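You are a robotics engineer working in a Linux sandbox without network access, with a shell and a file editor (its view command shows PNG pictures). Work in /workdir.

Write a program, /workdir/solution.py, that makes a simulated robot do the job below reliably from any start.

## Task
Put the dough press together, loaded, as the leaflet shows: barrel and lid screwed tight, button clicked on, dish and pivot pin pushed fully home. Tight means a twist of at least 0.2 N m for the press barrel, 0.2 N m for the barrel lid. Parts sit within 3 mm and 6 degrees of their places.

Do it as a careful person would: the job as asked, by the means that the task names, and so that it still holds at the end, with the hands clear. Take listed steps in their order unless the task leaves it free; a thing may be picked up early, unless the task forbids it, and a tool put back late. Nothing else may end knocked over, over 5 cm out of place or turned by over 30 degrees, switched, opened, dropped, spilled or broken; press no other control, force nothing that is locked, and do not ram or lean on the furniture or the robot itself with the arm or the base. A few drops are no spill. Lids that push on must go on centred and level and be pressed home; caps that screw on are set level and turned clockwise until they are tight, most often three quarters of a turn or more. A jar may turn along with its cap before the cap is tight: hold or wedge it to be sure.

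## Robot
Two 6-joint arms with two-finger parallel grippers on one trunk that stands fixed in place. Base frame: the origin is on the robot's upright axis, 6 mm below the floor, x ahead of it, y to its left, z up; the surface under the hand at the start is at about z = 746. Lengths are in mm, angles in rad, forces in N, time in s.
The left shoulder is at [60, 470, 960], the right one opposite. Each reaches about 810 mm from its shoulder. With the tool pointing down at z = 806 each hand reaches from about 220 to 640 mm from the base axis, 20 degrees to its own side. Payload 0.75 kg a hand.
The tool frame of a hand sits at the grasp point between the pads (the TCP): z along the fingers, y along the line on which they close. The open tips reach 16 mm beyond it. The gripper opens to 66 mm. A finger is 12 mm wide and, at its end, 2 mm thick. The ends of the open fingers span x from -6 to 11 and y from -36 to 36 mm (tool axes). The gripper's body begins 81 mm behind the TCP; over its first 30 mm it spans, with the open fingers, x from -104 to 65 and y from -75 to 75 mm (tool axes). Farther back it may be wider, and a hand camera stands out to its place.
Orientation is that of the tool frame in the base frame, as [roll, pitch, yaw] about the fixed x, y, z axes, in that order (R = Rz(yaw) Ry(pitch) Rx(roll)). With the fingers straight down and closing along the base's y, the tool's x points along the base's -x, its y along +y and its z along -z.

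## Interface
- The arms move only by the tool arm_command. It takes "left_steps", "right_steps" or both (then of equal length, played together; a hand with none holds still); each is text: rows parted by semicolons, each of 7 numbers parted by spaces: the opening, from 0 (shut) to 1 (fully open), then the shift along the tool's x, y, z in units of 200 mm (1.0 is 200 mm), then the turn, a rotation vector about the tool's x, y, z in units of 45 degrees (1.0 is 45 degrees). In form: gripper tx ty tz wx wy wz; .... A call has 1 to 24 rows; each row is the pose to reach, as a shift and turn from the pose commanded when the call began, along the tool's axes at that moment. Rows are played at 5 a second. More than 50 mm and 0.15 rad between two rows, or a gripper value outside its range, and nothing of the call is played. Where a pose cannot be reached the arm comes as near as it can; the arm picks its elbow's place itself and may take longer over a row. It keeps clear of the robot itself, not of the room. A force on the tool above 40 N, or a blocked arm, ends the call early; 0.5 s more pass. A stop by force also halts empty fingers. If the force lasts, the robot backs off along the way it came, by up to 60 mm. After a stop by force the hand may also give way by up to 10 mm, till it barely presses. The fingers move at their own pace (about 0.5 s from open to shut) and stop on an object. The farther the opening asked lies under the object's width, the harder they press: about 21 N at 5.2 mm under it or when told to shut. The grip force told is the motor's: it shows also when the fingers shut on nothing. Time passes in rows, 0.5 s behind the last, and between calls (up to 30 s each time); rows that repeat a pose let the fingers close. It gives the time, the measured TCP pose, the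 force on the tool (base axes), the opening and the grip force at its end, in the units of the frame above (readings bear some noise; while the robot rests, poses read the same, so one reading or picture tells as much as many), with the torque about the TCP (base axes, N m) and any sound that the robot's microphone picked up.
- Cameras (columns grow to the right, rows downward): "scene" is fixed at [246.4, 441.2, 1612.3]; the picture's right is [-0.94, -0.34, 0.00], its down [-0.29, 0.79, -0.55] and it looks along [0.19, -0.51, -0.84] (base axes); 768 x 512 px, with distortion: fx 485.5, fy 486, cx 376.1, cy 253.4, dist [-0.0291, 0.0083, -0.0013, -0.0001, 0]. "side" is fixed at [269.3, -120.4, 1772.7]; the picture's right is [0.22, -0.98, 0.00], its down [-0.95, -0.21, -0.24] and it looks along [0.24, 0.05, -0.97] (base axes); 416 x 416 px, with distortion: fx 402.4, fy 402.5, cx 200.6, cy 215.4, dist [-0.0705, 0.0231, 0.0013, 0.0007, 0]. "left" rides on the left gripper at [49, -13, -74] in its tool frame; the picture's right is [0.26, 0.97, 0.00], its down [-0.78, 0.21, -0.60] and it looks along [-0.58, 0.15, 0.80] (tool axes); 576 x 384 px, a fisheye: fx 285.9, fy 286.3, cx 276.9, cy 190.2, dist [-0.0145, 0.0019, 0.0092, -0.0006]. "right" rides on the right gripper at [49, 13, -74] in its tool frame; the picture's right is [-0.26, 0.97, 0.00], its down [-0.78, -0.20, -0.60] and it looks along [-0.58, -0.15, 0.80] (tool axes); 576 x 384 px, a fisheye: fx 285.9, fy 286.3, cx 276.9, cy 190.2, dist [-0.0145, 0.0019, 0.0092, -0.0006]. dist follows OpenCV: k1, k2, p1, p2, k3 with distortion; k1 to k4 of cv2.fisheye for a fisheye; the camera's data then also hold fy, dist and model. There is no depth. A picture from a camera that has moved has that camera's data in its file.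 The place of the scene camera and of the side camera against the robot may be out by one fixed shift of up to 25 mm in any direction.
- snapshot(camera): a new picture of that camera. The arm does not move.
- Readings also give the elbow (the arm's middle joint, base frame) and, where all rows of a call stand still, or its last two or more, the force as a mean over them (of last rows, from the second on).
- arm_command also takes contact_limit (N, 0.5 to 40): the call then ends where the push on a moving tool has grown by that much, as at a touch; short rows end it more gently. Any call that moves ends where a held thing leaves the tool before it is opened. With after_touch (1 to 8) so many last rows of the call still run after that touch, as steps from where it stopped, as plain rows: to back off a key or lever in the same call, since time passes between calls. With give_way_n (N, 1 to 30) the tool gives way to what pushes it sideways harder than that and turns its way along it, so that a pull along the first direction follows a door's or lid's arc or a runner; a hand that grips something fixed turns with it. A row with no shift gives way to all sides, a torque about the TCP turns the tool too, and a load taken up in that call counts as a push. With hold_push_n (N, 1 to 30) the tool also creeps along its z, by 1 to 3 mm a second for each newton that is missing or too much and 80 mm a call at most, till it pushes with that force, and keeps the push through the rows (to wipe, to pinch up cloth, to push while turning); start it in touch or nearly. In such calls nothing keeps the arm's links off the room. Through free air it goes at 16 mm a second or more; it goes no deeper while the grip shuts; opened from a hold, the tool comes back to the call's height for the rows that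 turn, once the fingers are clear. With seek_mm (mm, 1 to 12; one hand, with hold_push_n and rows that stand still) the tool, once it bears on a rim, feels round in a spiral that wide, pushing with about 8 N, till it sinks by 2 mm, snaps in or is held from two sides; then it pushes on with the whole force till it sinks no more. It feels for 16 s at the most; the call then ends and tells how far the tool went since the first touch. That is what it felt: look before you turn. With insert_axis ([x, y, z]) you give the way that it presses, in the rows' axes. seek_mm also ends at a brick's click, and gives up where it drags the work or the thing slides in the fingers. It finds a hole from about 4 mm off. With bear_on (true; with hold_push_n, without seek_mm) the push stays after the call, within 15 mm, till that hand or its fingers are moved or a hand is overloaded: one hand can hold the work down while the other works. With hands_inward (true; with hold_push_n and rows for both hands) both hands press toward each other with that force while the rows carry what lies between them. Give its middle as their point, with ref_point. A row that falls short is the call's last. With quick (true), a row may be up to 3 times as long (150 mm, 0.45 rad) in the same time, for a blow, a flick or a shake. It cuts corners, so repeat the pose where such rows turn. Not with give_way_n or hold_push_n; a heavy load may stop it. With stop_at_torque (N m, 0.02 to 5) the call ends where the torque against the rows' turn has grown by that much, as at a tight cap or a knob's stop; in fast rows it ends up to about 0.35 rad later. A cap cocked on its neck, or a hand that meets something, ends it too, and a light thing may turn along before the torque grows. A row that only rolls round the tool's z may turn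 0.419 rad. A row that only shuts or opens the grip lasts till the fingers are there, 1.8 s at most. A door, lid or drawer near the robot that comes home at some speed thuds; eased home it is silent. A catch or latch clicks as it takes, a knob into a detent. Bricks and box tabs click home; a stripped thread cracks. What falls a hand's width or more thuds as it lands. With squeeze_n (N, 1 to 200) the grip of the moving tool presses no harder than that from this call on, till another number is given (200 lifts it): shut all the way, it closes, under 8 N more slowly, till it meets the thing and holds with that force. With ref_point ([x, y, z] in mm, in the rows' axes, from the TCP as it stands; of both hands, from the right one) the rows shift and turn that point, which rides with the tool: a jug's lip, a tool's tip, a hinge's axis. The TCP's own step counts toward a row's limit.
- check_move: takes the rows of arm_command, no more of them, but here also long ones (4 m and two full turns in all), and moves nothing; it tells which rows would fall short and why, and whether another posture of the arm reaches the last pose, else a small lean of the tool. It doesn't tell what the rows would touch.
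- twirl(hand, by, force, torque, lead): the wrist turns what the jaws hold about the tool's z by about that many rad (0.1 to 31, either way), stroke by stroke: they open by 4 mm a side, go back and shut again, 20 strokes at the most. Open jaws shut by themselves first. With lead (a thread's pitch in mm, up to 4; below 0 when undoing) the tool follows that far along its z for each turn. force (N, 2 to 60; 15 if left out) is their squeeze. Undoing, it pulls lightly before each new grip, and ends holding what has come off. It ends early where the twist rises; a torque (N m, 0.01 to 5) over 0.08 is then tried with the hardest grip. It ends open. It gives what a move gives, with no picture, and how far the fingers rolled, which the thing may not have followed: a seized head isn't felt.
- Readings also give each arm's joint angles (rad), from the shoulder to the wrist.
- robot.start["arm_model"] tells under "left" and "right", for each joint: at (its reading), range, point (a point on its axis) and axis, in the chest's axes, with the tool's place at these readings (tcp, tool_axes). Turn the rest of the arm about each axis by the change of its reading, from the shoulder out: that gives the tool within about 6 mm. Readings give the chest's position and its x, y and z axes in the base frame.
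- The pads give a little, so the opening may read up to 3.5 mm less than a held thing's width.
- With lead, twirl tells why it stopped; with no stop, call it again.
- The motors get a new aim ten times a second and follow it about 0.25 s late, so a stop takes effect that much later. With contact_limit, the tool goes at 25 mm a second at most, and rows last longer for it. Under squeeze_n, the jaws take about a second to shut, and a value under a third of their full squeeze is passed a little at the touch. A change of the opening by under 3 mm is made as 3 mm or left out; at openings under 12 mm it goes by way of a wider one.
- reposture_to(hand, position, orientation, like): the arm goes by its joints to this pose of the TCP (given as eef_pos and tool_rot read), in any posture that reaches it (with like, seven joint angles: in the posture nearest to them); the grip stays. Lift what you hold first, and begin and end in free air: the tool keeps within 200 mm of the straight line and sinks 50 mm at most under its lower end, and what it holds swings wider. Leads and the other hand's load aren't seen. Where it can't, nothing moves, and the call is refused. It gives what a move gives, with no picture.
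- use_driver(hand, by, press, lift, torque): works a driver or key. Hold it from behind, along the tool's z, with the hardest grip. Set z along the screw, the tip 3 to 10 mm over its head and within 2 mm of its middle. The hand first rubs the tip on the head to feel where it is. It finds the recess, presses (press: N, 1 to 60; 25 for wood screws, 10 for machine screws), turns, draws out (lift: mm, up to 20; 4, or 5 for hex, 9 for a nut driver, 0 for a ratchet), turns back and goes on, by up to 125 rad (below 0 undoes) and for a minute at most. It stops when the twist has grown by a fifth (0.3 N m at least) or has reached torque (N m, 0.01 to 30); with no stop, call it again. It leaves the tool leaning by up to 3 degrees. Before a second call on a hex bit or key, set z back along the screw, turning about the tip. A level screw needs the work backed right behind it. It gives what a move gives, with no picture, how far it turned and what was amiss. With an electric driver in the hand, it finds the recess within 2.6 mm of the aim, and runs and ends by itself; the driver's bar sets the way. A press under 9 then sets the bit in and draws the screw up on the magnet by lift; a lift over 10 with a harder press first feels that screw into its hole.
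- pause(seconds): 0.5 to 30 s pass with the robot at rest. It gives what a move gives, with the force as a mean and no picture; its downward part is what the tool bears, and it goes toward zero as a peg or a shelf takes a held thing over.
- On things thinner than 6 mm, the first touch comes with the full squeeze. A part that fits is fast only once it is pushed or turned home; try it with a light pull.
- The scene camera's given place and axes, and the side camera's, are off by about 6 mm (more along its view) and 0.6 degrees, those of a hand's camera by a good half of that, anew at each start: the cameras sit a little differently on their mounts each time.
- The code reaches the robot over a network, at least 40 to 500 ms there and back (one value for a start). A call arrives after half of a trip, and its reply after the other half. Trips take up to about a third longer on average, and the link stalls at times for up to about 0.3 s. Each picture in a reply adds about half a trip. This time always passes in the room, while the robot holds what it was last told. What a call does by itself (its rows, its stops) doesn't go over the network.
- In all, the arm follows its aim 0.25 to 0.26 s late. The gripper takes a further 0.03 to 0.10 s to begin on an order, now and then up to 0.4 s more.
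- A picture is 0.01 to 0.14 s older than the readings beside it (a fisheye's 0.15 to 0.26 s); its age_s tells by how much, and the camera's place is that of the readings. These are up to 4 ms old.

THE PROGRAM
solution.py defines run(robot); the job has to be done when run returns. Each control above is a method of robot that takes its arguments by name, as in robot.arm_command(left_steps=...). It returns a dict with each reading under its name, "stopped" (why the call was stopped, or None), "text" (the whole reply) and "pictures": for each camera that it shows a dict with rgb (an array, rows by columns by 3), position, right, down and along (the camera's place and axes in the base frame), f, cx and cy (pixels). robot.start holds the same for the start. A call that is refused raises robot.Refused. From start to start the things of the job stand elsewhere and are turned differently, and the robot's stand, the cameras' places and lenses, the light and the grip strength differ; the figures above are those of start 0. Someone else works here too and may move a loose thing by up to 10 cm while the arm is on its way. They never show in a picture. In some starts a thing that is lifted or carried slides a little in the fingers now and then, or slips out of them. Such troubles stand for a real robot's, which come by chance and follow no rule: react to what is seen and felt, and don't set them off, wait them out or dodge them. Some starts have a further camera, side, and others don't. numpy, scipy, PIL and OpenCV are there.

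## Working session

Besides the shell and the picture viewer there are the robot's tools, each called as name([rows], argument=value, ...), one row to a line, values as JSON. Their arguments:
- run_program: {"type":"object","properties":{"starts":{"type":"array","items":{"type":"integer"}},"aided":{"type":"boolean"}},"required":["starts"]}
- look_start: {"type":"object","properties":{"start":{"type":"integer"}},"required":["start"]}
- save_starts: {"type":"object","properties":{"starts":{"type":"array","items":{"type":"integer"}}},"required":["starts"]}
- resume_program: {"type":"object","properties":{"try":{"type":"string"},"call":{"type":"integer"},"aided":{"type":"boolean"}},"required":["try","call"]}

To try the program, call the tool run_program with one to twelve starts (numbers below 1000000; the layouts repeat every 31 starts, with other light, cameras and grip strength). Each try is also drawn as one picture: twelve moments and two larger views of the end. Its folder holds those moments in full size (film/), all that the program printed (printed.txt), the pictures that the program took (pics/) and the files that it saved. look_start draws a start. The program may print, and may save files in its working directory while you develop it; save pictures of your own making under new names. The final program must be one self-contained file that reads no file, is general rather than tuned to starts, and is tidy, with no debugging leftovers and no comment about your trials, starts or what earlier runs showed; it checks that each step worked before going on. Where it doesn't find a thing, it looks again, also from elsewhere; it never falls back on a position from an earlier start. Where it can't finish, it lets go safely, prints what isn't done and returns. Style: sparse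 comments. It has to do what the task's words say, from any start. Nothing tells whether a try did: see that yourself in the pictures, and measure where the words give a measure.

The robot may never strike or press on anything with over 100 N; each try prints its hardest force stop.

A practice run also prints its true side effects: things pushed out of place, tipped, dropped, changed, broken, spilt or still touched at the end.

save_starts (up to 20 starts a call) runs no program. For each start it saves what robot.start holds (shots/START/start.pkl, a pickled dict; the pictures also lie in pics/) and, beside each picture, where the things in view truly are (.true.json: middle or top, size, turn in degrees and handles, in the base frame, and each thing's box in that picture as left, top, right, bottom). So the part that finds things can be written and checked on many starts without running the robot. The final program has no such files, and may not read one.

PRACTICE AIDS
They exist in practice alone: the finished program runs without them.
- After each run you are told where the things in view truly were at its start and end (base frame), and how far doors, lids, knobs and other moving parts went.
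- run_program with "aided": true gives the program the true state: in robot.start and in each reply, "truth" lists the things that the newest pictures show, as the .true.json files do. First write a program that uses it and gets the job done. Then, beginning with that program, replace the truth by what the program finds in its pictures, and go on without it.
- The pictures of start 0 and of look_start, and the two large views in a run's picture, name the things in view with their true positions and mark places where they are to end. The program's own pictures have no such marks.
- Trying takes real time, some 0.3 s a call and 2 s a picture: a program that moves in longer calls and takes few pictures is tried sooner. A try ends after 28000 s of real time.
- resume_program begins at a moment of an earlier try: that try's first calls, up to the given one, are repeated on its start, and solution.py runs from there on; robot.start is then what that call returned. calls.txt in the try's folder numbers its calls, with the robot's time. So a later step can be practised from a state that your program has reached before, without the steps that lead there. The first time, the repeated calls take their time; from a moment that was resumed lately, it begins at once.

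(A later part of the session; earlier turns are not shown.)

```bash
cd /workdir && cat src/d_track.py src/e_arm.py src/f_calibration.py src/y_debug.py
```

```text
# ---------------------------------------------------------------- fitting shapes to pictures

def tint_of(name, colours):
    """How much the colours look like the tint; about 1 for a clear case."""
    r, g, b = colours[..., 0], colours[..., 1], colours[..., 2]
    total = r + g + b + 24
    red = 4 * (r - g - .7 * abs(g - b)) / total
    if name == 'red':
        return red
    if name == 'steel':
        return -red
    if name == 'gold':
        return 4 * (g - b) / total - .3 * np.maximum(red, 0) - 4 * np.maximum(g - r, 0) / total
    if name == 'wood':
        return 4 * (r - b) / total
    if name == 'green':
        return (6 * g - 4 * r - 2 * b) / total
    if name == 'white':
        return 1.5 * np.log(total) - 2 * abs(r - b) / total
    if name == 'black':
        return -np.log(total) - 3 * abs(r - b) / total
    return -np.log(total)


class Picture:
    def __init__(self, data):
        self.data, self.size = data, np.array(data['rgb'].shape[1::-1])
        self.image = cv2.GaussianBlur(data['rgb'].astype(np.float32), (0, 0), .6)
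        u, _, v = np.linalg.svd(np.c_[data['right'], data['down'], data['along']])
        self.pose = frame(u @ v, data['position'])
        self.focal, self.tints = data['f'], {}

    def project(self, points):
        """Pixels of points given in the camera's frame."""
        x, y, z, k = points[..., 0], points[..., 1], points[..., 2], self.data.get('dist', [0] * 5)
        if self.data.get('model') == 'fisheye':
            r = np.hypot(x, y) + 1e-9
            angle = np.minimum(np.arctan2(r, z), 1.6)
            s = angle ** 2
            scale = angle * (1 + s * (k[0] + s * (k[1] + s * (k[2] + s * k[3])))) / r
            a, b = x * scale, y * scale
        else:
            x, y = x / np.maximum(z, 1), y / np.maximum(z, 1)
            s = np.minimum(x * x + y * y, 2)
            scale = 1 + s * (k[0] + s * (k[1] + s * k[4]))
            a = x * scale + 2 * k[2] * x * y + k[3] * (s + 2 * x * x)
            b = y * scale + 2 * k[3] * x * y + k[2] * (s + 2 * y * y)
        return np.stack([self.focal * a + self.data['cx'], self.data.get('fy', self.focal) * b + self.data['cy']], -1)

    def inside(self, pixels, margin=4):
        within = ((pixels > margin) & (pixels < self.size - 1 - margin)).all(-1)
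        if self.data.get('model') == 'fisheye':
            within &= norm(pixels - [self.data['cx'], self.data['cy']], axis=-1) < 1.03 * self.focal - margin
        return within

    def colours(self, pixels):
        pixels = pixels.astype(np.float32)
        return cv2.remap(self.image, pixels[..., 0], pixels[..., 1], cv2.INTER_CUBIC, borderMode=cv2.BORDER_REPLICATE)

    def tint(self, name):
        if name not in self.tints:
            self.tints[name] = tint_of(name, self.image)
        return self.tints[name]

    def agreement(self, pixels, normals, kinds, reach):
        """For many outlines at once: how well the picture changes across each, judged reach pixels to either side."""
        total, worth = np.zeros(len(pixels)), 0
        for kind in set(kinds):
            rows, tint = kinds == kind, self.tint(kind)
            aside = normals[rows] * (min(reach, 1.8) if kind == 'hole' else reach)
            inner, outer = (cv2.remap(tint, (pixels[:, rows] + side * aside).astype(np.float32), None, cv2.INTER_LINEAR,
                                      borderMode=cv2.BORDER_REPLICATE) for side in (-1, 1))
            change, weight = inner - outer, {'crease': .25, 'grey': .6}.get(kind, 1)
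            change = abs(change) if weight < 1 else change
            total += weight * (np.maximum(change, -.1) / (abs(change) + .25) * self.inside(pixels[:, rows])).sum(1)
            worth += weight * rows.sum()
        return total / worth


def hidden(points, blockers, margin=-.8):
    """Which points lie behind a blocker; all in the camera's frame."""
    covered, reach = np.zeros(len(points), bool), norm(points, axis=1)
    for shape, pose in blockers:
        covered |= hits(shape, inv(pose)[:3, 3], points @ pose[:3, :3], margin).min(0) < 1 - 3 / reach
    return covered


class Outline:
    """The visible edge points of a shape at a pose in the camera's frame."""

    def __init__(self, picture, shape, pose, blockers=(), step=None):
        eye = inv(pose)[:3, 3]
        step = step or np.clip(norm(eye) / 60, 1.5, 3.1)
        found = [(*edge, np.full(len(edge[0]), i)) for i, solid in enumerate(shape) for edge in solid.edges(eye, step)]
        points, along, away, owner = (np.concatenate(column) for column in zip(*found))
        rays = points - eye
        reach = norm(rays, axis=1)
        outward = unit(np.cross(rays, along))
        outward *= np.where((outward * away).sum(1) < 0, -1, 1)[:, None]
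        tints = np.array([solid.tint for solid in shape] + ['none'])
        aside = outward * reach[:, None] * .004
        outer, inner = hits(shape, eye, rays + aside), hits(shape, eye, rays - aside)
        beyond = tints[np.where(np.isfinite(outer.min(0)), outer.argmin(0), -1)]
        alike = beyond == tints[owner]
        seam = alike & (outer.argmin(0) != inner.argmin(0))
        seam &= np.maximum(abs(outer.min(0) - 1), abs(inner.min(0) - 1)) * reach < 4
        pixels = picture.project(place(pose, points))
        tangent = picture.project(place(pose, points + along)) - pixels
        normal = unit(tangent[:, ::-1] * [1, -1])
        normal *= np.sign(((picture.project(place(pose, points + outward)) - pixels) * normal).sum(1))[:, None]
        keep = ~seam & (hits(shape, eye, rays, .35).min(0) > 1 - 1.2 / reach)
        keep &= norm(tangent, axis=1) > .12 * picture.focal / reach
        whole = keep.sum()
        keep &= picture.inside(pixels) & ~hidden(place(pose, points), blockers)
        self.share, self.keep = keep.sum() / max(whole, 1), keep
        self.points, self.pixels, self.normal = points[keep], pixels[keep], normal[keep]
        self.kind, self.owner = np.where(alike, 'crease', tints[owner])[keep], owner[keep]

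    def evidence(self, picture, reach):
        """Offsets along each normal, with the contrast and the edge's plausibility there."""
        offsets = np.arange(-reach - 2, reach + 2.1, .5)
        line = self.pixels[:, None] + self.normal[:, None] * offsets[None, :, None]
        tangent = (self.normal[:, ::-1] * [1, -1])[:, None] * np.where(self.kind == 'hole', .4, 1)[:, None, None]
        profile = sum(picture.colours(line + tangent * k) for k in (-1, 0, 1)) / 3
        contrast = norm(profile[:, 5:-3] - profile[:, 3:-5], axis=2)
        weight = contrast / (contrast + 8)
        for kind in set(self.kind):
            rows = self.kind == kind
            if kind in ('crease', 'grey'):
                weight[rows] *= .5
            else:
                tint = tint_of(kind, profile[rows])
                weight[rows] *= np.clip((tint[:, :-8] - tint[:, 8:]) / .4, 0, 1)
        return offsets[4:-4], contrast, weight

    def candidates(self, picture, reach):
        offsets, contrast, weight = self.evidence(picture, reach)
        a, b, c = contrast[:, :-2], contrast[:, 1:-1], contrast[:, 2:]
        where = offsets[1:-1] + .25 * (a - c) / np.minimum(a - 2 * b + c, -1e-6)
        weight = np.where((b > a) & (b >= c) & (b > 2.5), weight[:, 1:-1], 0)
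        best = np.argsort(-weight, axis=1)[:, :3]
        return np.take_along_axis(where, best, 1), np.take_along_axis(weight, best, 1)


FINE = ((6, 2.5), (4, 1.2), (3, .8))


class Guess:
    """A shape's likely pose in the camera's frame, with its spread (mm, degrees) about a basis fixed in the shape."""

    def __init__(self, shape, pose, spread, basis=np.eye(4), blockers=()):
        self.shape, self.pose, self.basis, self.blockers = shape, pose, basis, blockers
        self.spread = np.array(spread, float) * [1, 1, 1, 1.75, 1.75, 1.75]

    def moved(self, pose, amount):
        return pose @ self.basis @ twist(amount * TWIST_UNITS) @ inv(self.basis)


class Fit:
    """Moves a shape till its edges lie on the picture's.

    info weighs a twist of the result; score is the share of edge points that found their edge.
    """

    def __init__(self, picture, guess, start=None, stages=FINE):
        prior = np.diag(1 / guess.spread ** 2)
        self.pose, self.info = guess.pose if start is None else start, prior * 0
        self.score = self.merit = self.count = 0
        for reach, width in stages:
            self.outline = line = Outline(picture, guess.shape, self.pose, guess.blockers)
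            if len(line.points) < 12:
                return
            where, weight = line.candidates(picture, reach)
            rows = np.arange(len(where))

            def offset(T):
                return ((picture.project(place(T, line.points)) - line.pixels) * line.normal).sum(1)

            slope = np.array([offset(guess.moved(self.pose, d * .01)) * 100 for d in np.eye(6)]).T
            for _ in range(5):
                miss = where - offset(self.pose)[:, None]
                trust = weight / (1 + (miss / width) ** 2) ** 2
                self.miss, self.trust = miss[rows, trust.argmax(1)], trust.max(1)
                self.info = slope.T @ (slope * self.trust[:, None]) / width ** 2
                drift = untwist(inv(guess.pose @ guess.basis) @ self.pose @ guess.basis) / TWIST_UNITS
                pull = slope.T @ (self.trust * self.miss) / width ** 2 - prior @ drift
                self.pose = guess.moved(self.pose, np.linalg.solve(self.info + prior, pull))
        good = (abs(self.miss) < 1.2) & (self.trust > .08)
        worth = np.where(line.kind == 'crease', .3, 1)
        self.count, self.score = good.sum(), good @ worth / worth.sum()
        self.merit = (worth * np.sqrt(self.trust)).sum() / (worth.sum() + 10)


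def search(picture, guess, tries=1500):
    """Draws poses from the guess, narrows in on those whose outline suits the picture, and fits the best."""
    random, leaders, width, best = np.random.default_rng(0), np.zeros((1, 6)), 1.2 * guess.spread, guess.pose
    for stage in range(5):
        line = Outline(picture, guess.shape, best, guess.blockers)
        if len(line.points) < 12:
            break
        some = random.permutation(len(line.points))[:160]
        amounts = leaders[random.integers(len(leaders), size=tries)] + random.normal(size=(tries, 6)) * width
        amounts[:len(leaders)] = leaders
        turns = Rotation.from_rotvec(amounts[:, 3:] / 100).as_matrix()
        points = place(inv(guess.basis), line.points[some]) @ turns.transpose(0, 2, 1) + amounts[:, None, :3]
        pixels = picture.project(place(guess.pose @ guess.basis, points).astype(np.float32))
        scale = picture.focal / norm(best[:3, 3]) * norm(np.r_[width[:3], width[3:] / 100 * points.std((0, 1)).max()])
        scores = picture.agreement(pixels, line.normal[some], line.kind[some], np.clip(scale / 5, 1.3, 9))
        scores -= .002 * ((amounts / guess.spread) ** 2).sum(1)
        order = np.argsort(-scores)
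        leaders, ranked = amounts[order[:25]], pixels[order[:25]]
        best, width, tries = guess.moved(guess.pose, leaders[0]), width * .45, 700
        if scale < 2.5:
            break
    starts = [best]
    if stage:
        apart = np.flatnonzero(norm(ranked - ranked[0], axis=2).mean(1) > 2.5)
        starts += [guess.moved(guess.pose, leaders[i]) for i in apart[:1]]
    return max((Fit(picture, guess, start) for start in starts), key=lambda fit: fit.merit)
# ---------------------------------------------------------------- one arm

LOWEST = np.array([-3, -1.75, .36, -3, -1.78, -3])
HIGHEST = np.array([3, 1.19, 3, 3, 2.14, 3])
FLANGE = shift(199.7) @ ry(np.pi / 2)
# Rough masses along the arm: the link that carries each, its place there, its weight in N.
WEIGHTS = ((1, (30, 0, 150), 8), (2, (150, 0, 0), 9), (3, (0, 0, 0), 3), (5, (75, 0, 8), 8))


def aimed(point, azimuth, tilt, roll=0.):
    """A tool pose that points down, then leans by tilt to point along the azimuth."""
    return frame(rz(azimuth) @ ry(np.pi - tilt) @ rz(roll), point)


class Arm:
    """Joint vectors are in the motors' terms; poses are true ones, as far as calibrated."""

    def __init__(self, robot, side):
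        self.robot, self.side, self.sign = robot, side, 1 if side == 'right' else -1
        self.shoulder = np.array([60, -470. * self.sign, 960])
        self.errors = np.zeros(16)
        self.opening, self.held = OPEN, None
        self.take(robot.start)
        self.order, self.sense = self.q, np.zeros(6)
        self.friction = Friction()
        picture = Picture(robot.start['pictures'][side])
        self.mount = inv(self.links(self.q)[-1]) @ picture.pose

    def links(self, q):
        chain = [frame(rz(q[0]), self.shoulder)]
        for step in (ry(q[1]), frame(ry(q[2] - np.pi / 2), (59.55, 0, 300)), frame(rx(q[3]), (300, 0, 0)),
                     ry(q[4]), rx(q[5]), FLANGE):
            chain.append(chain[-1] @ step)
        return chain

    def loads(self, q):
        """Gravity's torque on each joint in N m."""
        chain = np.array(self.links(q))
        axes = chain[range(6), :3, (2, 1, 1, 0, 1, 0)]
        torque = np.zeros(6)
        for link, spot, weight in WEIGHTS:
            arm = place(chain[link], spot) - chain[:link + 1, :3, 3]
            torque[:link + 1] += weight / 1000 * (arm[:, 0] * axes[:link + 1, 1] - arm[:, 1] * axes[:link + 1, 0])
        return torque

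    def bend(self, q, errors):
        return .01 * (errors[:6] + np.r_[0, errors[6:10], 0] * self.loads(q))

    def tool(self, q=None, errors=None):
        q, errors = self.q if q is None else q, self.errors if errors is None else errors
        return self.links(q + self.bend(q, errors))[-1] @ twist(errors[10:] * TWIST_UNITS)

    def camera(self, q=None):
        return self.tool(q) @ self.mount

    def inverse(self, pose, near=None):
        """Joint angles for a pose of the ideal arm, elbow up; None beyond its reach."""
        wrist = pose[:3, 3] - 199.7 * pose[:3, 2] - self.shoulder
        upper, offset = np.hypot(59.55, 300), np.arctan2(59.55, 300)
        cosine = (wrist @ wrist - upper ** 2 - 300 ** 2) / (600 * upper)
        if abs(cosine) > 1:
            return None
        elbow, waist = np.arccos(cosine), np.arctan2(wrist[1], wrist[0])
        pitch = np.arctan2(norm(wrist[:2]), wrist[2]) - np.arctan2(300 * np.sin(elbow), upper + 300 * cosine) - offset
        M = (rz(waist) @ ry(pitch + elbow + offset - np.pi / 2)).T @ pose @ ry(-np.pi / 2)
        both = [np.array([waist, pitch, elbow + offset, np.arctan2(s * M[1, 0], -s * M[2, 0]),
                          s * np.arccos(np.clip(M[0, 0], -1, 1)), np.arctan2(s * M[0, 1], s * M[0, 2])]) for s in (1, -1)]
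        return both[0] if near is None else min(both, key=lambda q: abs(q - near).sum())

    def solve(self, pose):
        """Joint angles that bring the true tool to the pose; None where that cannot be."""
        q = self.inverse(pose @ inv(twist(self.errors[10:] * TWIST_UNITS)))
        if q is None:
            return None
        q = q - self.bend(q - .01 * self.errors[:6], self.errors)
        return q if ((q > LOWEST) & (q < HIGHEST)).all() and q[4] > .2 else None

    def bearing(self, point):
        return np.arctan2(point[1] - self.shoulder[1], point[0] - self.shoulder[0])

    def take(self, reply):
        def reading(name):
            return np.array(reply[f'{self.side}_{name}'], float)

        q = np.delete(reading('joint angles'), 2) * [self.sign, 1, 1, self.sign, 1, self.sign]
        finer = self.inverse(frame(Rotation.from_euler('xyz', reading('tool_rot')).as_matrix(), reading('eef_pos')), q)
        self.q = finer if finer is not None and abs(finer - q).max() < .003 else q
        self.width, self.force, self.moment = float(reading('gripper_width')), reading('contact_force'), reading('moment')
        self.reply = reply  #D

    def restart(self, q):
        """Goes to the joint angles by an absolute order, on which the relative rows then build."""
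        pose = self.links(q)[-1]
        like = np.insert(q * [self.sign, 1, 1, self.sign, 1, self.sign], 2, 0)
        self.take(self.robot.reposture_to(hand=self.side, position=pose[:3, 3].tolist(), like=like.tolist(),
                                          orientation=Rotation.from_matrix(pose[:3, :3]).as_euler('xyz').tolist()))
        self.order, self.sense = q, np.zeros(6)

    def send(self, orders, **options):
        """Plays joint orders as rows, adding rows in between where they lie too far apart."""
        rows, last = [], self.order
        for order in orders:
            for count in itertools.count(1):
                poses = [self.links(q)[-1] for q in np.linspace(last, order, count + 1)]
                steps = np.array([untwist(inv(a) @ b) for a, b in zip(poses, poses[1:])])
                if norm(steps[:, :3], axis=1).max() < 47 and norm(steps[:, 3:], axis=1).max() < .145:
                    break
            rows += zip(np.linspace(last, order, count + 1)[1:], poses[1:])
            last = order
        for first in range(0, len(rows), 24):
            part, origin = rows[first:first + 24], inv(self.links(self.order)[-1])
            table = [np.r_[self.opening / OPEN, untwist(origin @ pose) / np.repeat([200, np.pi / 4], 3)] for _, pose in part]
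            text = ';'.join(' '.join(f'{value:.6f}' for value in row) for row in table)
            before = self.q  #D
            reply = self.robot.arm_command(**{self.side + '_steps': text}, **options)
            self.take(reply)
            self.order = part[-1][0]
            LOG.append(('move', self.side, before, np.array([o for o, _ in part]), self.q, {k: v for k, v in reply.items() if k != 'pictures'}))  #D
            if reply['stopped'] or 'out of reach' in reply['text']:
                self.order = self.q
                raise Trouble(f'the {self.side} arm stopped: {reply["stopped"] or "out of reach"}')

    def follow(self, path, rest=0):
        """Runs through joint vectors, leading each joint by what its friction holds it back."""
        orders, last = [], self.q
        for q in path:
            moves = abs(q - last) > .001
            self.sense = np.where(moves, np.sign(q - last), self.sense)
            last = np.where(moves, q, last)
            orders.append(q + self.friction.lag(self.loads(q), self.sense))
        self.send(orders + orders[-1:] * rest)

    def line(self, start, end, pace=8):
        """Joint vectors along a straight line, pace mm apart; None where it leaves the reach."""
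        length = max(norm(end[:3, 3] - start[:3, 3]), 100 * norm(untwist(inv(start) @ end)[3:]))
        path = [self.solve(between(start, end, t)) for t in np.linspace(0, 1, 2 + int(length / pace))[1:]]
        return None if any(q is None for q in path) or abs(np.diff(path, axis=0)).max(initial=0) > 1 else path


class Friction:
    def __init__(self):
        self.model = np.array([(3.5, 0, 0), (6, 1.5, -.8), (5, 1.5, 0), (6, 0, 0), (6, 5, -5), (4, 0, 0)]) / 1000

    def lag(self, loads, sense):
        return (self.model * np.c_[sense, sense * abs(loads), loads]).sum(1)
# ---------------------------------------------------------------- calibration

def find_mount(arm, picture):
    """Places the hand camera against the fingers, whose edges show in its picture."""
    guess = Guess(finger_edges(arm.width), inv(arm.mount), (3, 3, 3, 1, 1, 1))
    fit = Fit(picture, guess, stages=((45, 30), (30, 15), (22, 11), (12, 5)) + FINE)
    if fit.score > .6:
        arm.mount = inv(fit.pose)
    return fit.score > .6


class Calibration:
    """A Kalman filter over both arms' errors and the stand's x, y, z and heading."""

    def __init__(self, arms, stand):
        one_arm = np.r_[2, 2, 2, 5, 5, 5, .1, .2, 1.5, 1.5, 1.5, 1, 1.5, .4, .4, .4]
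        self.arms, self.state = arms, np.r_[np.zeros(32), stand[:3, 3], 100 * heading(stand)]
        self.covariance = np.diag(np.r_[one_arm, one_arm, 25, 25, 15, 10] ** 2)

    def stand(self, state=None):
        x, y, z, yaw = (self.state if state is None else state)[32:]
        return shift(x, y, z) @ rz(yaw / 100)

    def disturb(self, spread, turn, motion=np.eye(4)):
        moved = motion @ self.stand()
        self.state[[32, 33, 35]] = moved[0, 3], moved[1, 3], 100 * heading(moved)
        self.covariance[[32, 33, 35], [32, 33, 35]] += spread ** 2, spread ** 2, (100 * turn) ** 2

    def update(self, arm, fit):
        """Takes in the stand's pose as the arm's camera sees it now, unless that is far too unlikely."""
        own = np.arange(16) + 16 * self.arms.index(arm)
        used, seen = np.r_[own, 32:36], inv(fit.pose)
        eye = shift(*seen[:3, 3])

        def miss(state):
            return untwist(seen @ inv(arm.tool(errors=state[own]) @ arm.mount) @ self.stand(state)) / TWIST_UNITS

        carry = np.array([untwist(eye @ twist(d * TWIST_UNITS * .01) @ inv(eye)) * 100 / TWIST_UNITS for d in np.eye(6)]).T
        noise = 6 * inv(fit.info + np.eye(6) * 1e-4) + carry @ np.diag([.6, .6, .6, .15, .15, .15]) ** 2 @ carry.T
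        state = self.state
        for _ in range(3):
            here, slope = miss(state), np.zeros((6, 36))
            for i in used:
                slope[:, i] = (miss(state + np.eye(36)[i] * .01) - here) * 100
            weight = inv(slope @ self.covariance @ slope.T + noise)
            surprise = slope @ (state - self.state) - here
            gain = self.covariance @ slope.T @ weight
            state = self.state + gain @ surprise
        self.surprise = surprise @ weight @ surprise  #D
        if surprise @ weight @ surprise > 150:
            return False
        self.state, self.covariance = state, (np.eye(36) - gain @ slope) @ self.covariance
        for i, each in enumerate(self.arms):
            each.errors = state[16 * i:16 * i + 16]
        return True
import pickle, time
LOG = []
np.set_printoptions(precision=2, suppress=True, linewidth=170)


def save_log():
    pickle.dump(LOG, open('log.pkl', 'wb'))
```

```bash
cd /workdir && cat tools/L.py tools/build.py tools/lay.py tools/mont.py dev/t_parts.py dev/t_search.py dev/t_id.py; ls -la runs/* pics v start0 start0/pics shots/0 shots/0/pics | head -150
```

```text
import os; os.environ['OMP_NUM_THREADS']=os.environ['OPENBLAS_NUM_THREADS']='1'
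import sys,pickle,glob,json,time; sys.path[:0]=['/workdir/tools']
import build as _b
open('/tmp/_lib.py','w').write(_b.build()); exec(compile(open('/tmp/_lib.py').read(),'/tmp/_lib.py','exec'),globals())
from mont import mont
from lay import truth
np.set_printoptions(precision=2,suppress=True,linewidth=170)
def snaps(run): return [l for l in pickle.load(open(glob.glob(f'/workdir/runs/{run}*')[0]+'/log.pkl','rb')) if l[0]=='snap']
def rpose(r,h): return frame(Rotation.from_euler('xyz',r[h+'_tool_rot']).as_matrix(),r[h+'_eef_pos'])
def draw(pic,fits,sc=3,box=None,size=None,flip=True):
    fits=fits if isinstance(fits,list) else [fits]
    U=np.concatenate([(f.outline if hasattr(f,'outline') else f).pixels for f in fits]+[np.zeros((0,2))])
    if box is None: box=(*np.maximum(U.min(0)-10,0),*np.minimum(U.max(0)+10,pic.size)) if len(U) else (0,0,*pic.size)
    if size: sc=size/max(box[2]-box[0],box[3]-box[1])
    im=cv2.resize((255*(pic.data['rgb'][:,:,::-1]/255.)**.7).astype(np.uint8),None,fx=sc,fy=sc,interpolation=cv2.INTER_CUBIC)
    for f in fits:
        o=f.outline if hasattr(f,'outline') else f
        for j,(u,kd) in enumerate(zip(o.pixels,o.kind)):
            good=hasattr(f,'miss') and len(f.miss)==len(o.pixels) and abs(f.miss[j])<1.2 and f.trust[j]>.08
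            cv2.circle(im,tuple(int(v) for v in (u+.5)*sc*16-8),16,((0,255,0) if kd!='crease' else (255,255,0)) if good else (255,0,255),-1,cv2.LINE_AA,4)
    b=(np.array(box)*sc).astype(int); im=im[b[1]:b[3],b[0]:b[2]]
    return (im[::-1,::-1] if flip else im).copy()
def bundle(make,par,views,free,rounds=6,R=3,sig=.8,spread=(10,10,10,5,5,5),step=3.1,quiet=False):
    """views: dict(p=Picture,T=pose in cam,T0=prior,b=blockers,kw=extra args of make,g=group id sharing a pose correction)"""
    Pr=np.diag(1/(np.array(spread,float)*[1,1,1,1.75,1.75,1.75])**2); m=len(free)
    for v in views: v.setdefault('T0',v['T'])
    for it in range(rounds):
        H=np.eye(m)*.5; g=np.zeros(m); G={}; tot=[]
        for i,v in enumerate(views):
            kw=v.get('kw',{}); p,T=v['p'],v['T']; sh=make(par,**kw); S=Outline(p,sh,T,v.get('b',()),step)
            if len(S.points)<5: continue
            pos,w=S.candidates(p,R); eye=inv(T)[:3,3]
            f=lambda T,P:((p.project(place(T,P))-S.pixels)*S.normal).sum(1)
            A=np.array([(f(T@twist(d*TWIST_UNITS*1e-3),S.points)-f(T@twist(-d*TWIST_UNITS*1e-3),S.points))/2e-3 for d in np.eye(6)]).T; B=[]
            for k in free:
                P2=np.concatenate([e[0] for s in make({**par,k:par[k]+1e-4},**kw) for e in s.edges(eye,step)])
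                B.append(f(T,P2[S.keep])/1e-4 if len(P2)==len(S.keep) else np.zeros(len(A)))
            B=np.array(B).T; B[np.abs(B)>60]=0
            q=w/(1+(pos/sig)**2)**2; r=pos[np.arange(len(q)),q.argmax(1)]; q=q.max(1); tot.append(((abs(r)<1.2)&(q>.08)).mean()); q=q/sig**2
            e=G.setdefault(v.get('g',i),dict(aa=Pr.copy(),ab=0,ar=-Pr@(untwist(inv(v['T0'])@T)/TWIST_UNITS),v=[]))
            e['aa']+=A.T@(A*q[:,None]); e['ab']+=A.T@(B*q[:,None]); e['ar']+=A.T@(q*r); e['v'].append(v)
            H+=B.T@(B*q[:,None]); g+=B.T@(q*r)
        for e in G.values(): e['i']=inv(e['aa']); H-=e['ab'].T@e['i']@e['ab']; g-=e['ab'].T@e['i']@e['ar']
        d=np.linalg.solve(H,g)
        for k,x in zip(free,d): par[k]+=x
        for e in G.values():
            for v in e['v']: v['T']=v['T']@twist(e['i']@(e['ar']-e['ab']@d)*TWIST_UNITS)
    if not quiet: print('inl %.2f'%np.mean(tot),' '.join(f'{k}={par[k]:.2f}({s:.2f})' for k,s in zip(free,np.sqrt(np.diag(inv(H))))))
def log(run): return pickle.load(open(glob.glob(f'/workdir/runs/{run}')[0]+'/log.pkl','rb'))
class FakeRobot:
    def __init__(s,n): s.start=pickle.load(open(f'/workdir/shots/{n}/start.pkl','rb'))
import sys,glob,re
def build(final=False,tail=None,upto=None):
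    out=[]
    for f in sorted(glob.glob('/workdir/src/*.py')):
        if upto and f.split('/')[-1][0]>upto: continue
        if final and f.split('/')[-1].startswith('y_'): continue
        s=open(f).read().rstrip('\n')
        if final: s='\n'.join(l for l in s.split('\n') if not l.endswith('#D'))
        out.append(s)
    if tail: out.append(open(tail).read())
    return '\n\n\n'.join(out).rstrip('\n')+'\n'
if __name__=='__main__':
    a=sys.argv[1:]; src=build('final' in a,next((x for x in a if x.endswith('.py')),None)); compile(src,'solution.py','exec')
    open('/workdir/solution.py','w').write(src); print(len(src.split('\n')),'lines')
import json,glob,pickle
def truth(s):
    T={}
    for f in glob.glob(f'/workdir/shots/{s}/pics/*.true.json'):
        for t in json.load(open(f))['things']: T[t['name']]=t
    return T
if __name__=='__main__':
  N=['dough press stand','catch dish','noodle die','press barrel','dough roll','plunger','barrel lid','thrust button','press lever','pivot pin','leaflet']
  print(N)
  for s in range(40):
    T=truth(s)
    d=pickle.load(open(f'/workdir/shots/{s}/start.pkl','rb'))
    o=f'{s:2d} {"S" if "side" in d["pictures"] else "-"} z{T["dough press stand"]["foot_top_z"][0]:.0f} '
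    for n in N:
        t=T.get(n)
        o+='| --- ' if t is None else f'|{t["centre"][0]:.0f},{t["centre"][1]:.0f}'+(f',{t["yaw"]:.0f}' if n in('dough press stand','catch dish','press barrel','press lever','pivot pin','leaflet') else '')+(f' T{t["tilt"]}' if t['tilt'] not in (0,2) and n not in ('press barrel','pivot pin') or (n in ('press barrel','pivot pin') and t['tilt']!=90) else '')
    print(o, [k for k in T if k not in N+['pin cradle','dough saucer']] if s<3 else '')
import sys,cv2,numpy as np
def mont(files,cols,out,scale=1.0,labels=None):
    ims=[cv2.imread(f) if isinstance(f,str) else f for f in files]
    h=max(i.shape[0] for i in ims);w=max(i.shape[1] for i in ims)
    rows=(len(ims)+cols-1)//cols
    M=np.zeros((rows*h,cols*w,3),np.uint8)
    for k,i in enumerate(ims):
        i=i.copy()
        if labels: cv2.putText(i,str(labels[k]),(4,16),0,0.55,(0,255,255),1,cv2.LINE_AA)
        M[k//cols*h:k//cols*h+i.shape[0],k%cols*w:k%cols*w+i.shape[1]]=i
    if scale!=1: M=cv2.resize(M,None,fx=scale,fy=scale,interpolation=cv2.INTER_CUBIC if scale>1 else cv2.INTER_AREA)
    cv2.imwrite(out,M)
if __name__=='__main__':
    mont(sys.argv[4:],int(sys.argv[2]),sys.argv[1],float(sys.argv[3]),[f.split('/')[-1][:-4] for f in sys.argv[4:]])
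def lookat(arm,target,az,tilt,dist,off=18,roll=0):
    R=aimed((0,0,0),rad(az),rad(tilt),rad(roll)); d=(R@arm.mount)[:3,:3]@np.array([0,-np.sin(rad(off)),np.cos(rad(off))])
    return frame(R,np.array(target)-d*dist-R[:3,:3]@arm.mount[:3,3])
def run(robot):
    TR={t['name']:t for t in robot.start['truth']}
    arms=[Arm(robot,s) for s in('left','right')]
    for a in arms:
        print(find_mount(a,Picture(robot.start['pictures'][a.side])))
    def snap(c,tag,a=None):
        r=robot.snapshot(camera=c); TR.update({t['name']:t for t in r.get('truth',[])})
        LOG.append(('snap',c,tag,r,a and a.q,a and a.width,a and a.mount)); return Picture(r['pictures'][c])
    park={a:a.solve(aimed((300,-a.sign*420,1080),0,0)) for a in arms}
    for a in arms: a.restart(park[a]); print('park',(a.q-a.order)*1000)
    snap('scene','s'); 
    if 'side' in robot.start['pictures']: snap('side','s')
    t=TR['dough press stand']; z0=t['foot_top_z'][0]; S=shift(*t['centre'][:2],z0)@rz(rad(t['yaw']))@shift(-22.5,5)
    cal=Calibration(arms,S)
    def clear(a,q,m=15):
        T=a.tool(q); ch=a.links(q); P=np.r_[place(T,PALM_POINTS),place(T,finger_points(66))]; F=np.linspace(ch[2][:3,3],ch[3][:3,3],10)
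        g=lambda P:min(s.gap(place(inv(cal.stand()),P)).min() for s in STAND)
        return g(P)>m and g(F)>35+m and P[:,2].min()>z0+85 and P[:,0].max()<690
    def go(a,q):
        def up(q):
            T=a.tool(q); az=a.bearing(T[:3,3]); return a.solve(aimed(a.shoulder+[430*np.cos(az),430*np.sin(az),z0+290-960],az,rad(25)))
        for via in([],[up(q)],[up(a.q)],[up(a.q),up(q)]):
            W=[a.q]+via+[q]
            if all(clear(a,x,8) for u,v in zip(W,W[1:]) for x in np.linspace(u,v,12)[1:]):
                a.send(W[1:-1]+[q-np.clip((q-W[-2])*.15,-.04,.04)]); a.follow(np.linspace(a.q,q,4)[1:],1); return True
        return False
    for a in arms:
        n=0; c=place(cal.stand(),(25,0,70)); az0=deg(a.bearing(c))
        for daz,tilt,dist,roll in((0,45,300,0),(35,45,270,0),(-35,45,270,0),(0,15,330,50),(0,20,330,-50),(0,65,250,0),(20,60,260,-40),(-20,60,260,40)):
            q=a.solve(lookat(a,c,az0+daz,tilt,dist,15,roll))
            if q is None or not clear(a,q) or not go(a,q): print('skip'); continue
            p=snap(a.side,'stand',a); B=[(finger_solids(a.width),inv(a.mount))]
            f=Fit(p,STAND,inv(a.camera())@cal.stand(),(20,20,20,5,5,5),B,stages=((40,25),(30,18),(25,14))+WIDE if n<2 else WIDE)
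            ok=f.score>.3 and cal.update(a,f); n+=ok
            print(a.side,'score %.2f'%f.score,ok,getattr(cal,'surprise',0),a.errors,cal.state[32:])
        for name,t in list(TR.items()):
            if name not in('catch dish','noodle die','dough roll','plunger','press barrel','barrel lid','thrust button','press lever','pivot pin'): continue
            if (t['centre'][1]>20)!=(a.sign<0): continue
            c=np.array(t['centre']); az0=deg(a.bearing(c)); big=name in('press lever','catch dish','press barrel','dough roll')
            for daz,tilt in((0,5),(50,40),(-50,40),(0,55),(0,25)):
                if tilt==25 and not big: continue
                for dist in (160,185,210,240,270):
                    q=a.solve(lookat(a,c,az0+daz,tilt,dist,17))
                    if q is not None and clear(a,q): break
                else: print('skip',name); continue
                if go(a,q): snap(a.side,name,a); LOG.append(('cam',a.camera()))
        go(a,park[a])
    LOG.append(('end',cal.state,TR)); save_log()
import sys; sys.path.insert(0,'/workdir/dev')
from fit_parts import *
rng=np.random.default_rng(1)
SH={'noodle die':(DIE,np.eye(4)),'press barrel':(BARREL,shift(z=28.7)@ry(np.pi/2)),'barrel lid':(LID,np.eye(4)),'plunger':(PLUNGER,np.eye(4)),'thrust button':(BUTTON,np.eye(4)),'dough roll':(DOUGH,shift(z=5)),'catch dish':(DISH,np.eye(4)),'press lever':(LEVER,shift(z=11)@ry(rad(2.2))),'pivot pin':(placed(PIN,shift(z=14.4))+CRADLE,rz(np.pi/2))}
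for name,(sh,rest) in SH.items():
    out=[];t=time.time();n=0
    for v in views(name):
        P=[];S=[]
        for k in range(6):
            s=3 if name=='noodle die' else 7
            T=v['T']@shift(*rng.normal(size=3)*[s,s,1.5])@rz(rad(rng.normal()*8))@rest
            f=search(v['p'],Guess(sh,T,(s+1,s+1,2,.4,.4,25 if name=='noodle die' else 10),inv(rest),v['b'])); P.append(place(inv(v['T']),f.pose[:3,3])); S.append(f.score); n+=1
        P=np.array(P); out.append('%.1f/%.2f-%.2f'%(norm(P-np.median(P,0),axis=1).max(),min(S),max(S)))
    print(name,'%.2fs'%((time.time()-t)/n),*out)
def run(robot):
    arms=[Arm(robot,s) for s in('left','right')]; a=arms[0]; out=open('out.txt','w'); np.set_printoptions(precision=1)
    park={a:a.solve(aimed((300,-a.sign*420,1080),0,0)) for a in arms}
    for b in arms: b.restart(park[b])
    T=aimed((480,250,900),-.5,.2); q=a.solve(T); a.send([q])
    def show(t):
        E=a.links(a.q)[-1]; O=a.links(a.order)[-1]
        print(t,'t',a.reply['t'],'e',(a.order-a.q)*1e3,'pos',E[:3,3]-T[:3,3],'rot',untwist(E@inv(T))[3:]*1e3,file=out)
    def raw(rows,**k): a.take(robot.arm_command(left_steps=rows,**k))
    for i in range(6): raw('1 0 0 0 0 0 0'); show('zero1')
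    for i in range(4): raw(';'.join(['1 0 0 0 0 0 0']*5)); show('zero5')
    for i in range(8): a.send([a.solve(shift(0,0,-.3*(i+1))@T)]); show('tiny')
    for i in range(8): a.send([a.solve(shift(0,0,-2.4-2*(i+1))@T)]); show('2mm')
    for i in range(8): a.send([a.solve(shift(0,0,-18.4-2*(i+1))@T)]*3); show('2mm hold')
    for i in range(8): a.send([a.solve(shift(0,0,-34.4+2*(i+1))@T)],contact_limit=40); show('2mm up cl')
    for i in range(8): a.restart(a.solve(shift(0,0,-18.4+2*(i+1))@T)); show('repos')
    for i in range(3): a.restart(a.order); show('repos same')
    for i in range(6): raw('1 0 0 0 0 0 0'); show('zero1')
    out.close()
pics:
total 8
drwxr-xr-x  2 agent agent 4096 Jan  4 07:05 .
drwxr-xr-x 10 agent agent 4096 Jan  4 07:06 ..

runs/003_start3:
total 1168
drwxr-xr-x  2 agent agent    4096 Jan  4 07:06 .
drwxr-xr-x 14 agent agent    4096 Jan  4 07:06 ..
-rw-r--r--  1 agent agent     375 Jan  1  1970 calls.txt
-rw-r--r--  1 agent agent 1172990 Jan  1  1970 film.png
-rw-r--r--  1 agent agent    2481 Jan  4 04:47 printed.txt
-rw-r--r--  1 agent agent    1596 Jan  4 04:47 solution.py

runs/004_start20:
total 18284
drwxr-xr-x  2 agent agent     4096 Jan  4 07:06 .
drwxr-xr-x 14 agent agent     4096 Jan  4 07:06 ..
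-rw-r--r--  1 agent agent     1525 Jan  1  1970 calls.txt
-rw-r--r--  1 agent agent  1448231 Jan  1  1970 film.png
-rw-r--r--  1 agent agent 17248484 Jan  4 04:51 log.pkl
-rw-r--r--  1 agent agent     3479 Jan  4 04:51 printed.txt
-rw-r--r--  1 agent agent     1032 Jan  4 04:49 solution.py

runs/005_start9:
total 21012
drwxr-xr-x  2 agent agent     4096 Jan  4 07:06 .
drwxr-xr-x 14 agent agent     4096 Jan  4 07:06 ..
-rw-r--r--  1 agent agent     1885 Jan  1  1970 calls.txt
-rw-r--r--  1 agent agent  1538368 Jan  1  1970 film.png
-rw-r--r--  1 agent agent 19951932 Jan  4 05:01 log.pkl
-rw-r--r--  1 agent agent     3860 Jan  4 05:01 printed.txt
-rw-r--r--  1 agent agent     1546 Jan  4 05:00 solution.py

runs/006_start9:
total 12152
drwxr-xr-x  2 agent agent     4096 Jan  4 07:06 .
drwxr-xr-x 14 agent agent     4096 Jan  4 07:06 ..
-rw-r--r--  1 agent agent      746 Jan  1  1970 calls.txt
-rw-r--r--  1 agent agent  1415217 Jan  1  1970 film.png
-rw-r--r--  1 agent agent 11002645 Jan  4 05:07 log.pkl
-rw-r--r--  1 agent agent     2429 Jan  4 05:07 printed.txt
-rw-r--r--  1 agent agent     1369 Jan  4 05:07 solution.py

runs/007_start16:
total 15768
drwxr-xr-x  3 agent agent     4096 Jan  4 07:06 .
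drwxr-xr-x 14 agent agent     4096 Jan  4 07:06 ..
-rw-r--r--  1 agent agent     2258 Jan  1  1970 calls.txt
-rw-r--r--  1 agent agent  1679650 Jan  1  1970 film.png
-rw-r--r--  1 agent agent 14436990 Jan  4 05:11 log.pkl
drwxr-xr-x  2 agent agent     4096 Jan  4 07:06 pics
-rw-r--r--  1 agent agent      733 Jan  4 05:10 printed.txt
-rw-r--r--  1 agent agent     1363 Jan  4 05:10 solution.py

runs/008_start12:
total 29640
drwxr-xr-x  2 agent agent     4096 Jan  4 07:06 .
drwxr-xr-x 14 agent agent     4096 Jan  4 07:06 ..
-rw-r--r--  1 agent agent     3046 Jan  1  1970 calls.txt
-rw-r--r--  1 agent agent  1453016 Jan  1  1970 film.png
-rw-r--r--  1 agent agent 28841315 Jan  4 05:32 log.pkl
-rw-r--r--  1 agent agent     1828 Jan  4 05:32 printed.txt
-rw-r--r--  1 agent agent    34922 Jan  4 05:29 solution.py

runs/008_start22:
total 28912
drwxr-xr-x  2 agent agent     4096 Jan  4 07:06 .
drwxr-xr-x 14 agent agent     4096 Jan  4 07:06 ..
-rw-r--r--  1 agent agent     2706 Jan  1  1970 calls.txt
-rw-r--r--  1 agent agent  1448734 Jan  1  1970 film.png
-rw-r--r--  1 agent agent 28099330 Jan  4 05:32 log.pkl
-rw-r--r--  1 agent agent     1626 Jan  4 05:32 printed.txt
-rw-r--r--  1 agent agent    34922 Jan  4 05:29 solution.py

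runs/008_start6:
total 30336
drwxr-xr-x  2 agent agent     4096 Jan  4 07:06 .
drwxr-xr-x 14 agent agent     4096 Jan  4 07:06 ..
-rw-r--r--  1 agent agent     2871 Jan  1  1970 calls.txt
-rw-r--r--  1 agent agent  1554608 Jan  1  1970 film.png
-rw-r--r--  1 agent agent 29453929 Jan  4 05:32 log.pkl
-rw-r--r--  1 agent agent     1994 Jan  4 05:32 printed.txt
-rw-r--r--  1 agent agent    34922 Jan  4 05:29 solution.py

runs/009_start13:
total 2240
drwxr-xr-x  2 agent agent    4096 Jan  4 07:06 .
drwxr-xr-x 14 agent agent    4096 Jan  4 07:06 ..
-rw-r--r--  1 agent agent    8539 Jan  1  1970 calls.txt
-rw-r--r--  1 agent agent 1396192 Jan  1  1970 film.png
-rw-r--r--  1 agent agent  821716 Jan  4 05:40 log.pkl
-rw-r--r--  1 agent agent   13896 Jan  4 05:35 printed.txt
-rw-r--r--  1 agent agent   33456 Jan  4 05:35 solution.py

runs/009_start2:
total 2332
drwxr-xr-x  2 agent agent    4096 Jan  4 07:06 .
drwxr-xr-x 14 agent agent    4096 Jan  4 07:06 ..
-rw-r--r--  1 agent agent    8949 Jan  1  1970 calls.txt
-rw-r--r--  1 agent agent 1461651 Jan  1  1970 film.png
-rw-r--r--  1 agent agent  848222 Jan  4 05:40 log.pkl
-rw-r--r--  1 agent agent   13896 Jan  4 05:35 printed.txt
-rw-r--r--  1 agent agent   33456 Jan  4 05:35 solution.py

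runs/009_start9:
total 2372
drwxr-xr-x  2 agent agent    4096 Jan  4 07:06 .
drwxr-xr-x 14 agent agent    4096 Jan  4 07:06 ..
-rw-r--r--  1 agent agent    8953 Jan  1  1970 calls.txt
-rw-r--r--  1 agent agent 1468293 Jan  1  1970 film.png
-rw-r--r--  1 agent agent  881105 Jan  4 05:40 log.pkl
-rw-r--r--  1 agent agent   13896 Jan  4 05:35 printed.txt
-rw-r--r--  1 agent agent   33456 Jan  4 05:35 solution.py

runs/010_start29:
total 1216
drwxr-xr-x  2 agent agent    4096 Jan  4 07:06 .
drwxr-xr-x 14 agent agent    4096 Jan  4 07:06 ..
-rw-r--r--  1 agent agent    1359 Jan  1  1970 calls.txt
-rw-r--r--  1 agent agent 1184850 Jan  1  1970 film.png
-rw-r--r--  1 agent agent    5556 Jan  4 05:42 out.txt
-rw-r--r--  1 agent agent       0 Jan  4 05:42 printed.txt
-rw-r--r--  1 agent agent   32776 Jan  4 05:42 solution.py

shots/0:
total 2976
drwxr-xr-x  3 agent agent    4096 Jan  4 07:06 .
drwxr-xr-x 42 agent agent    4096 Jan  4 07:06 ..
drwxr-xr-x  2 agent agent    4096 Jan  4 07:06 pics
-rw-r--r--  1 agent agent 3031382 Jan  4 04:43 start.pkl

shots/0/pics:
total 1492
drwxr-xr-x 2 agent agent   4096 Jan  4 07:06 .
drwxr-xr-x 3 agent agent   4096 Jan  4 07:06 ..
-rw-r--r-- 1 agent agent    271 Jan  1  1970 000_left.json
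-rw-r--r-- 1 agent agent 361092 Jan  1  1970 000_left.png
-rw-r--r-- 1 agent agent   2014 Jan  1  1970 000_left.true.json
-rw-r--r-- 1 agent agent    276 Jan  1  1970 000_right.json
-rw-r--r-- 1 agent agent 328067 Jan  1  1970 000_right.png
-rw-r--r-- 1 agent agent   1988 Jan  1  1970 000_right.true.json
-rw-r--r-- 1 agent agent    277 Jan  1  1970 000_scene.json
-rw-r--r-- 1 agent agent 540578 Jan  1  1970 000_scene.png
-rw-r--r-- 1 agent agent   2078 Jan  1  1970 000_scene.true.json
-rw-r--r-- 1 agent agent    275 Jan  1  1970 000_side.json
-rw-r--r-- 1 agent agent 248454 Jan  1  1970 000_side.png
-rw-r--r-- 1 agent agent   2076 Jan  1  1970 000_side.true.json

start0:
```

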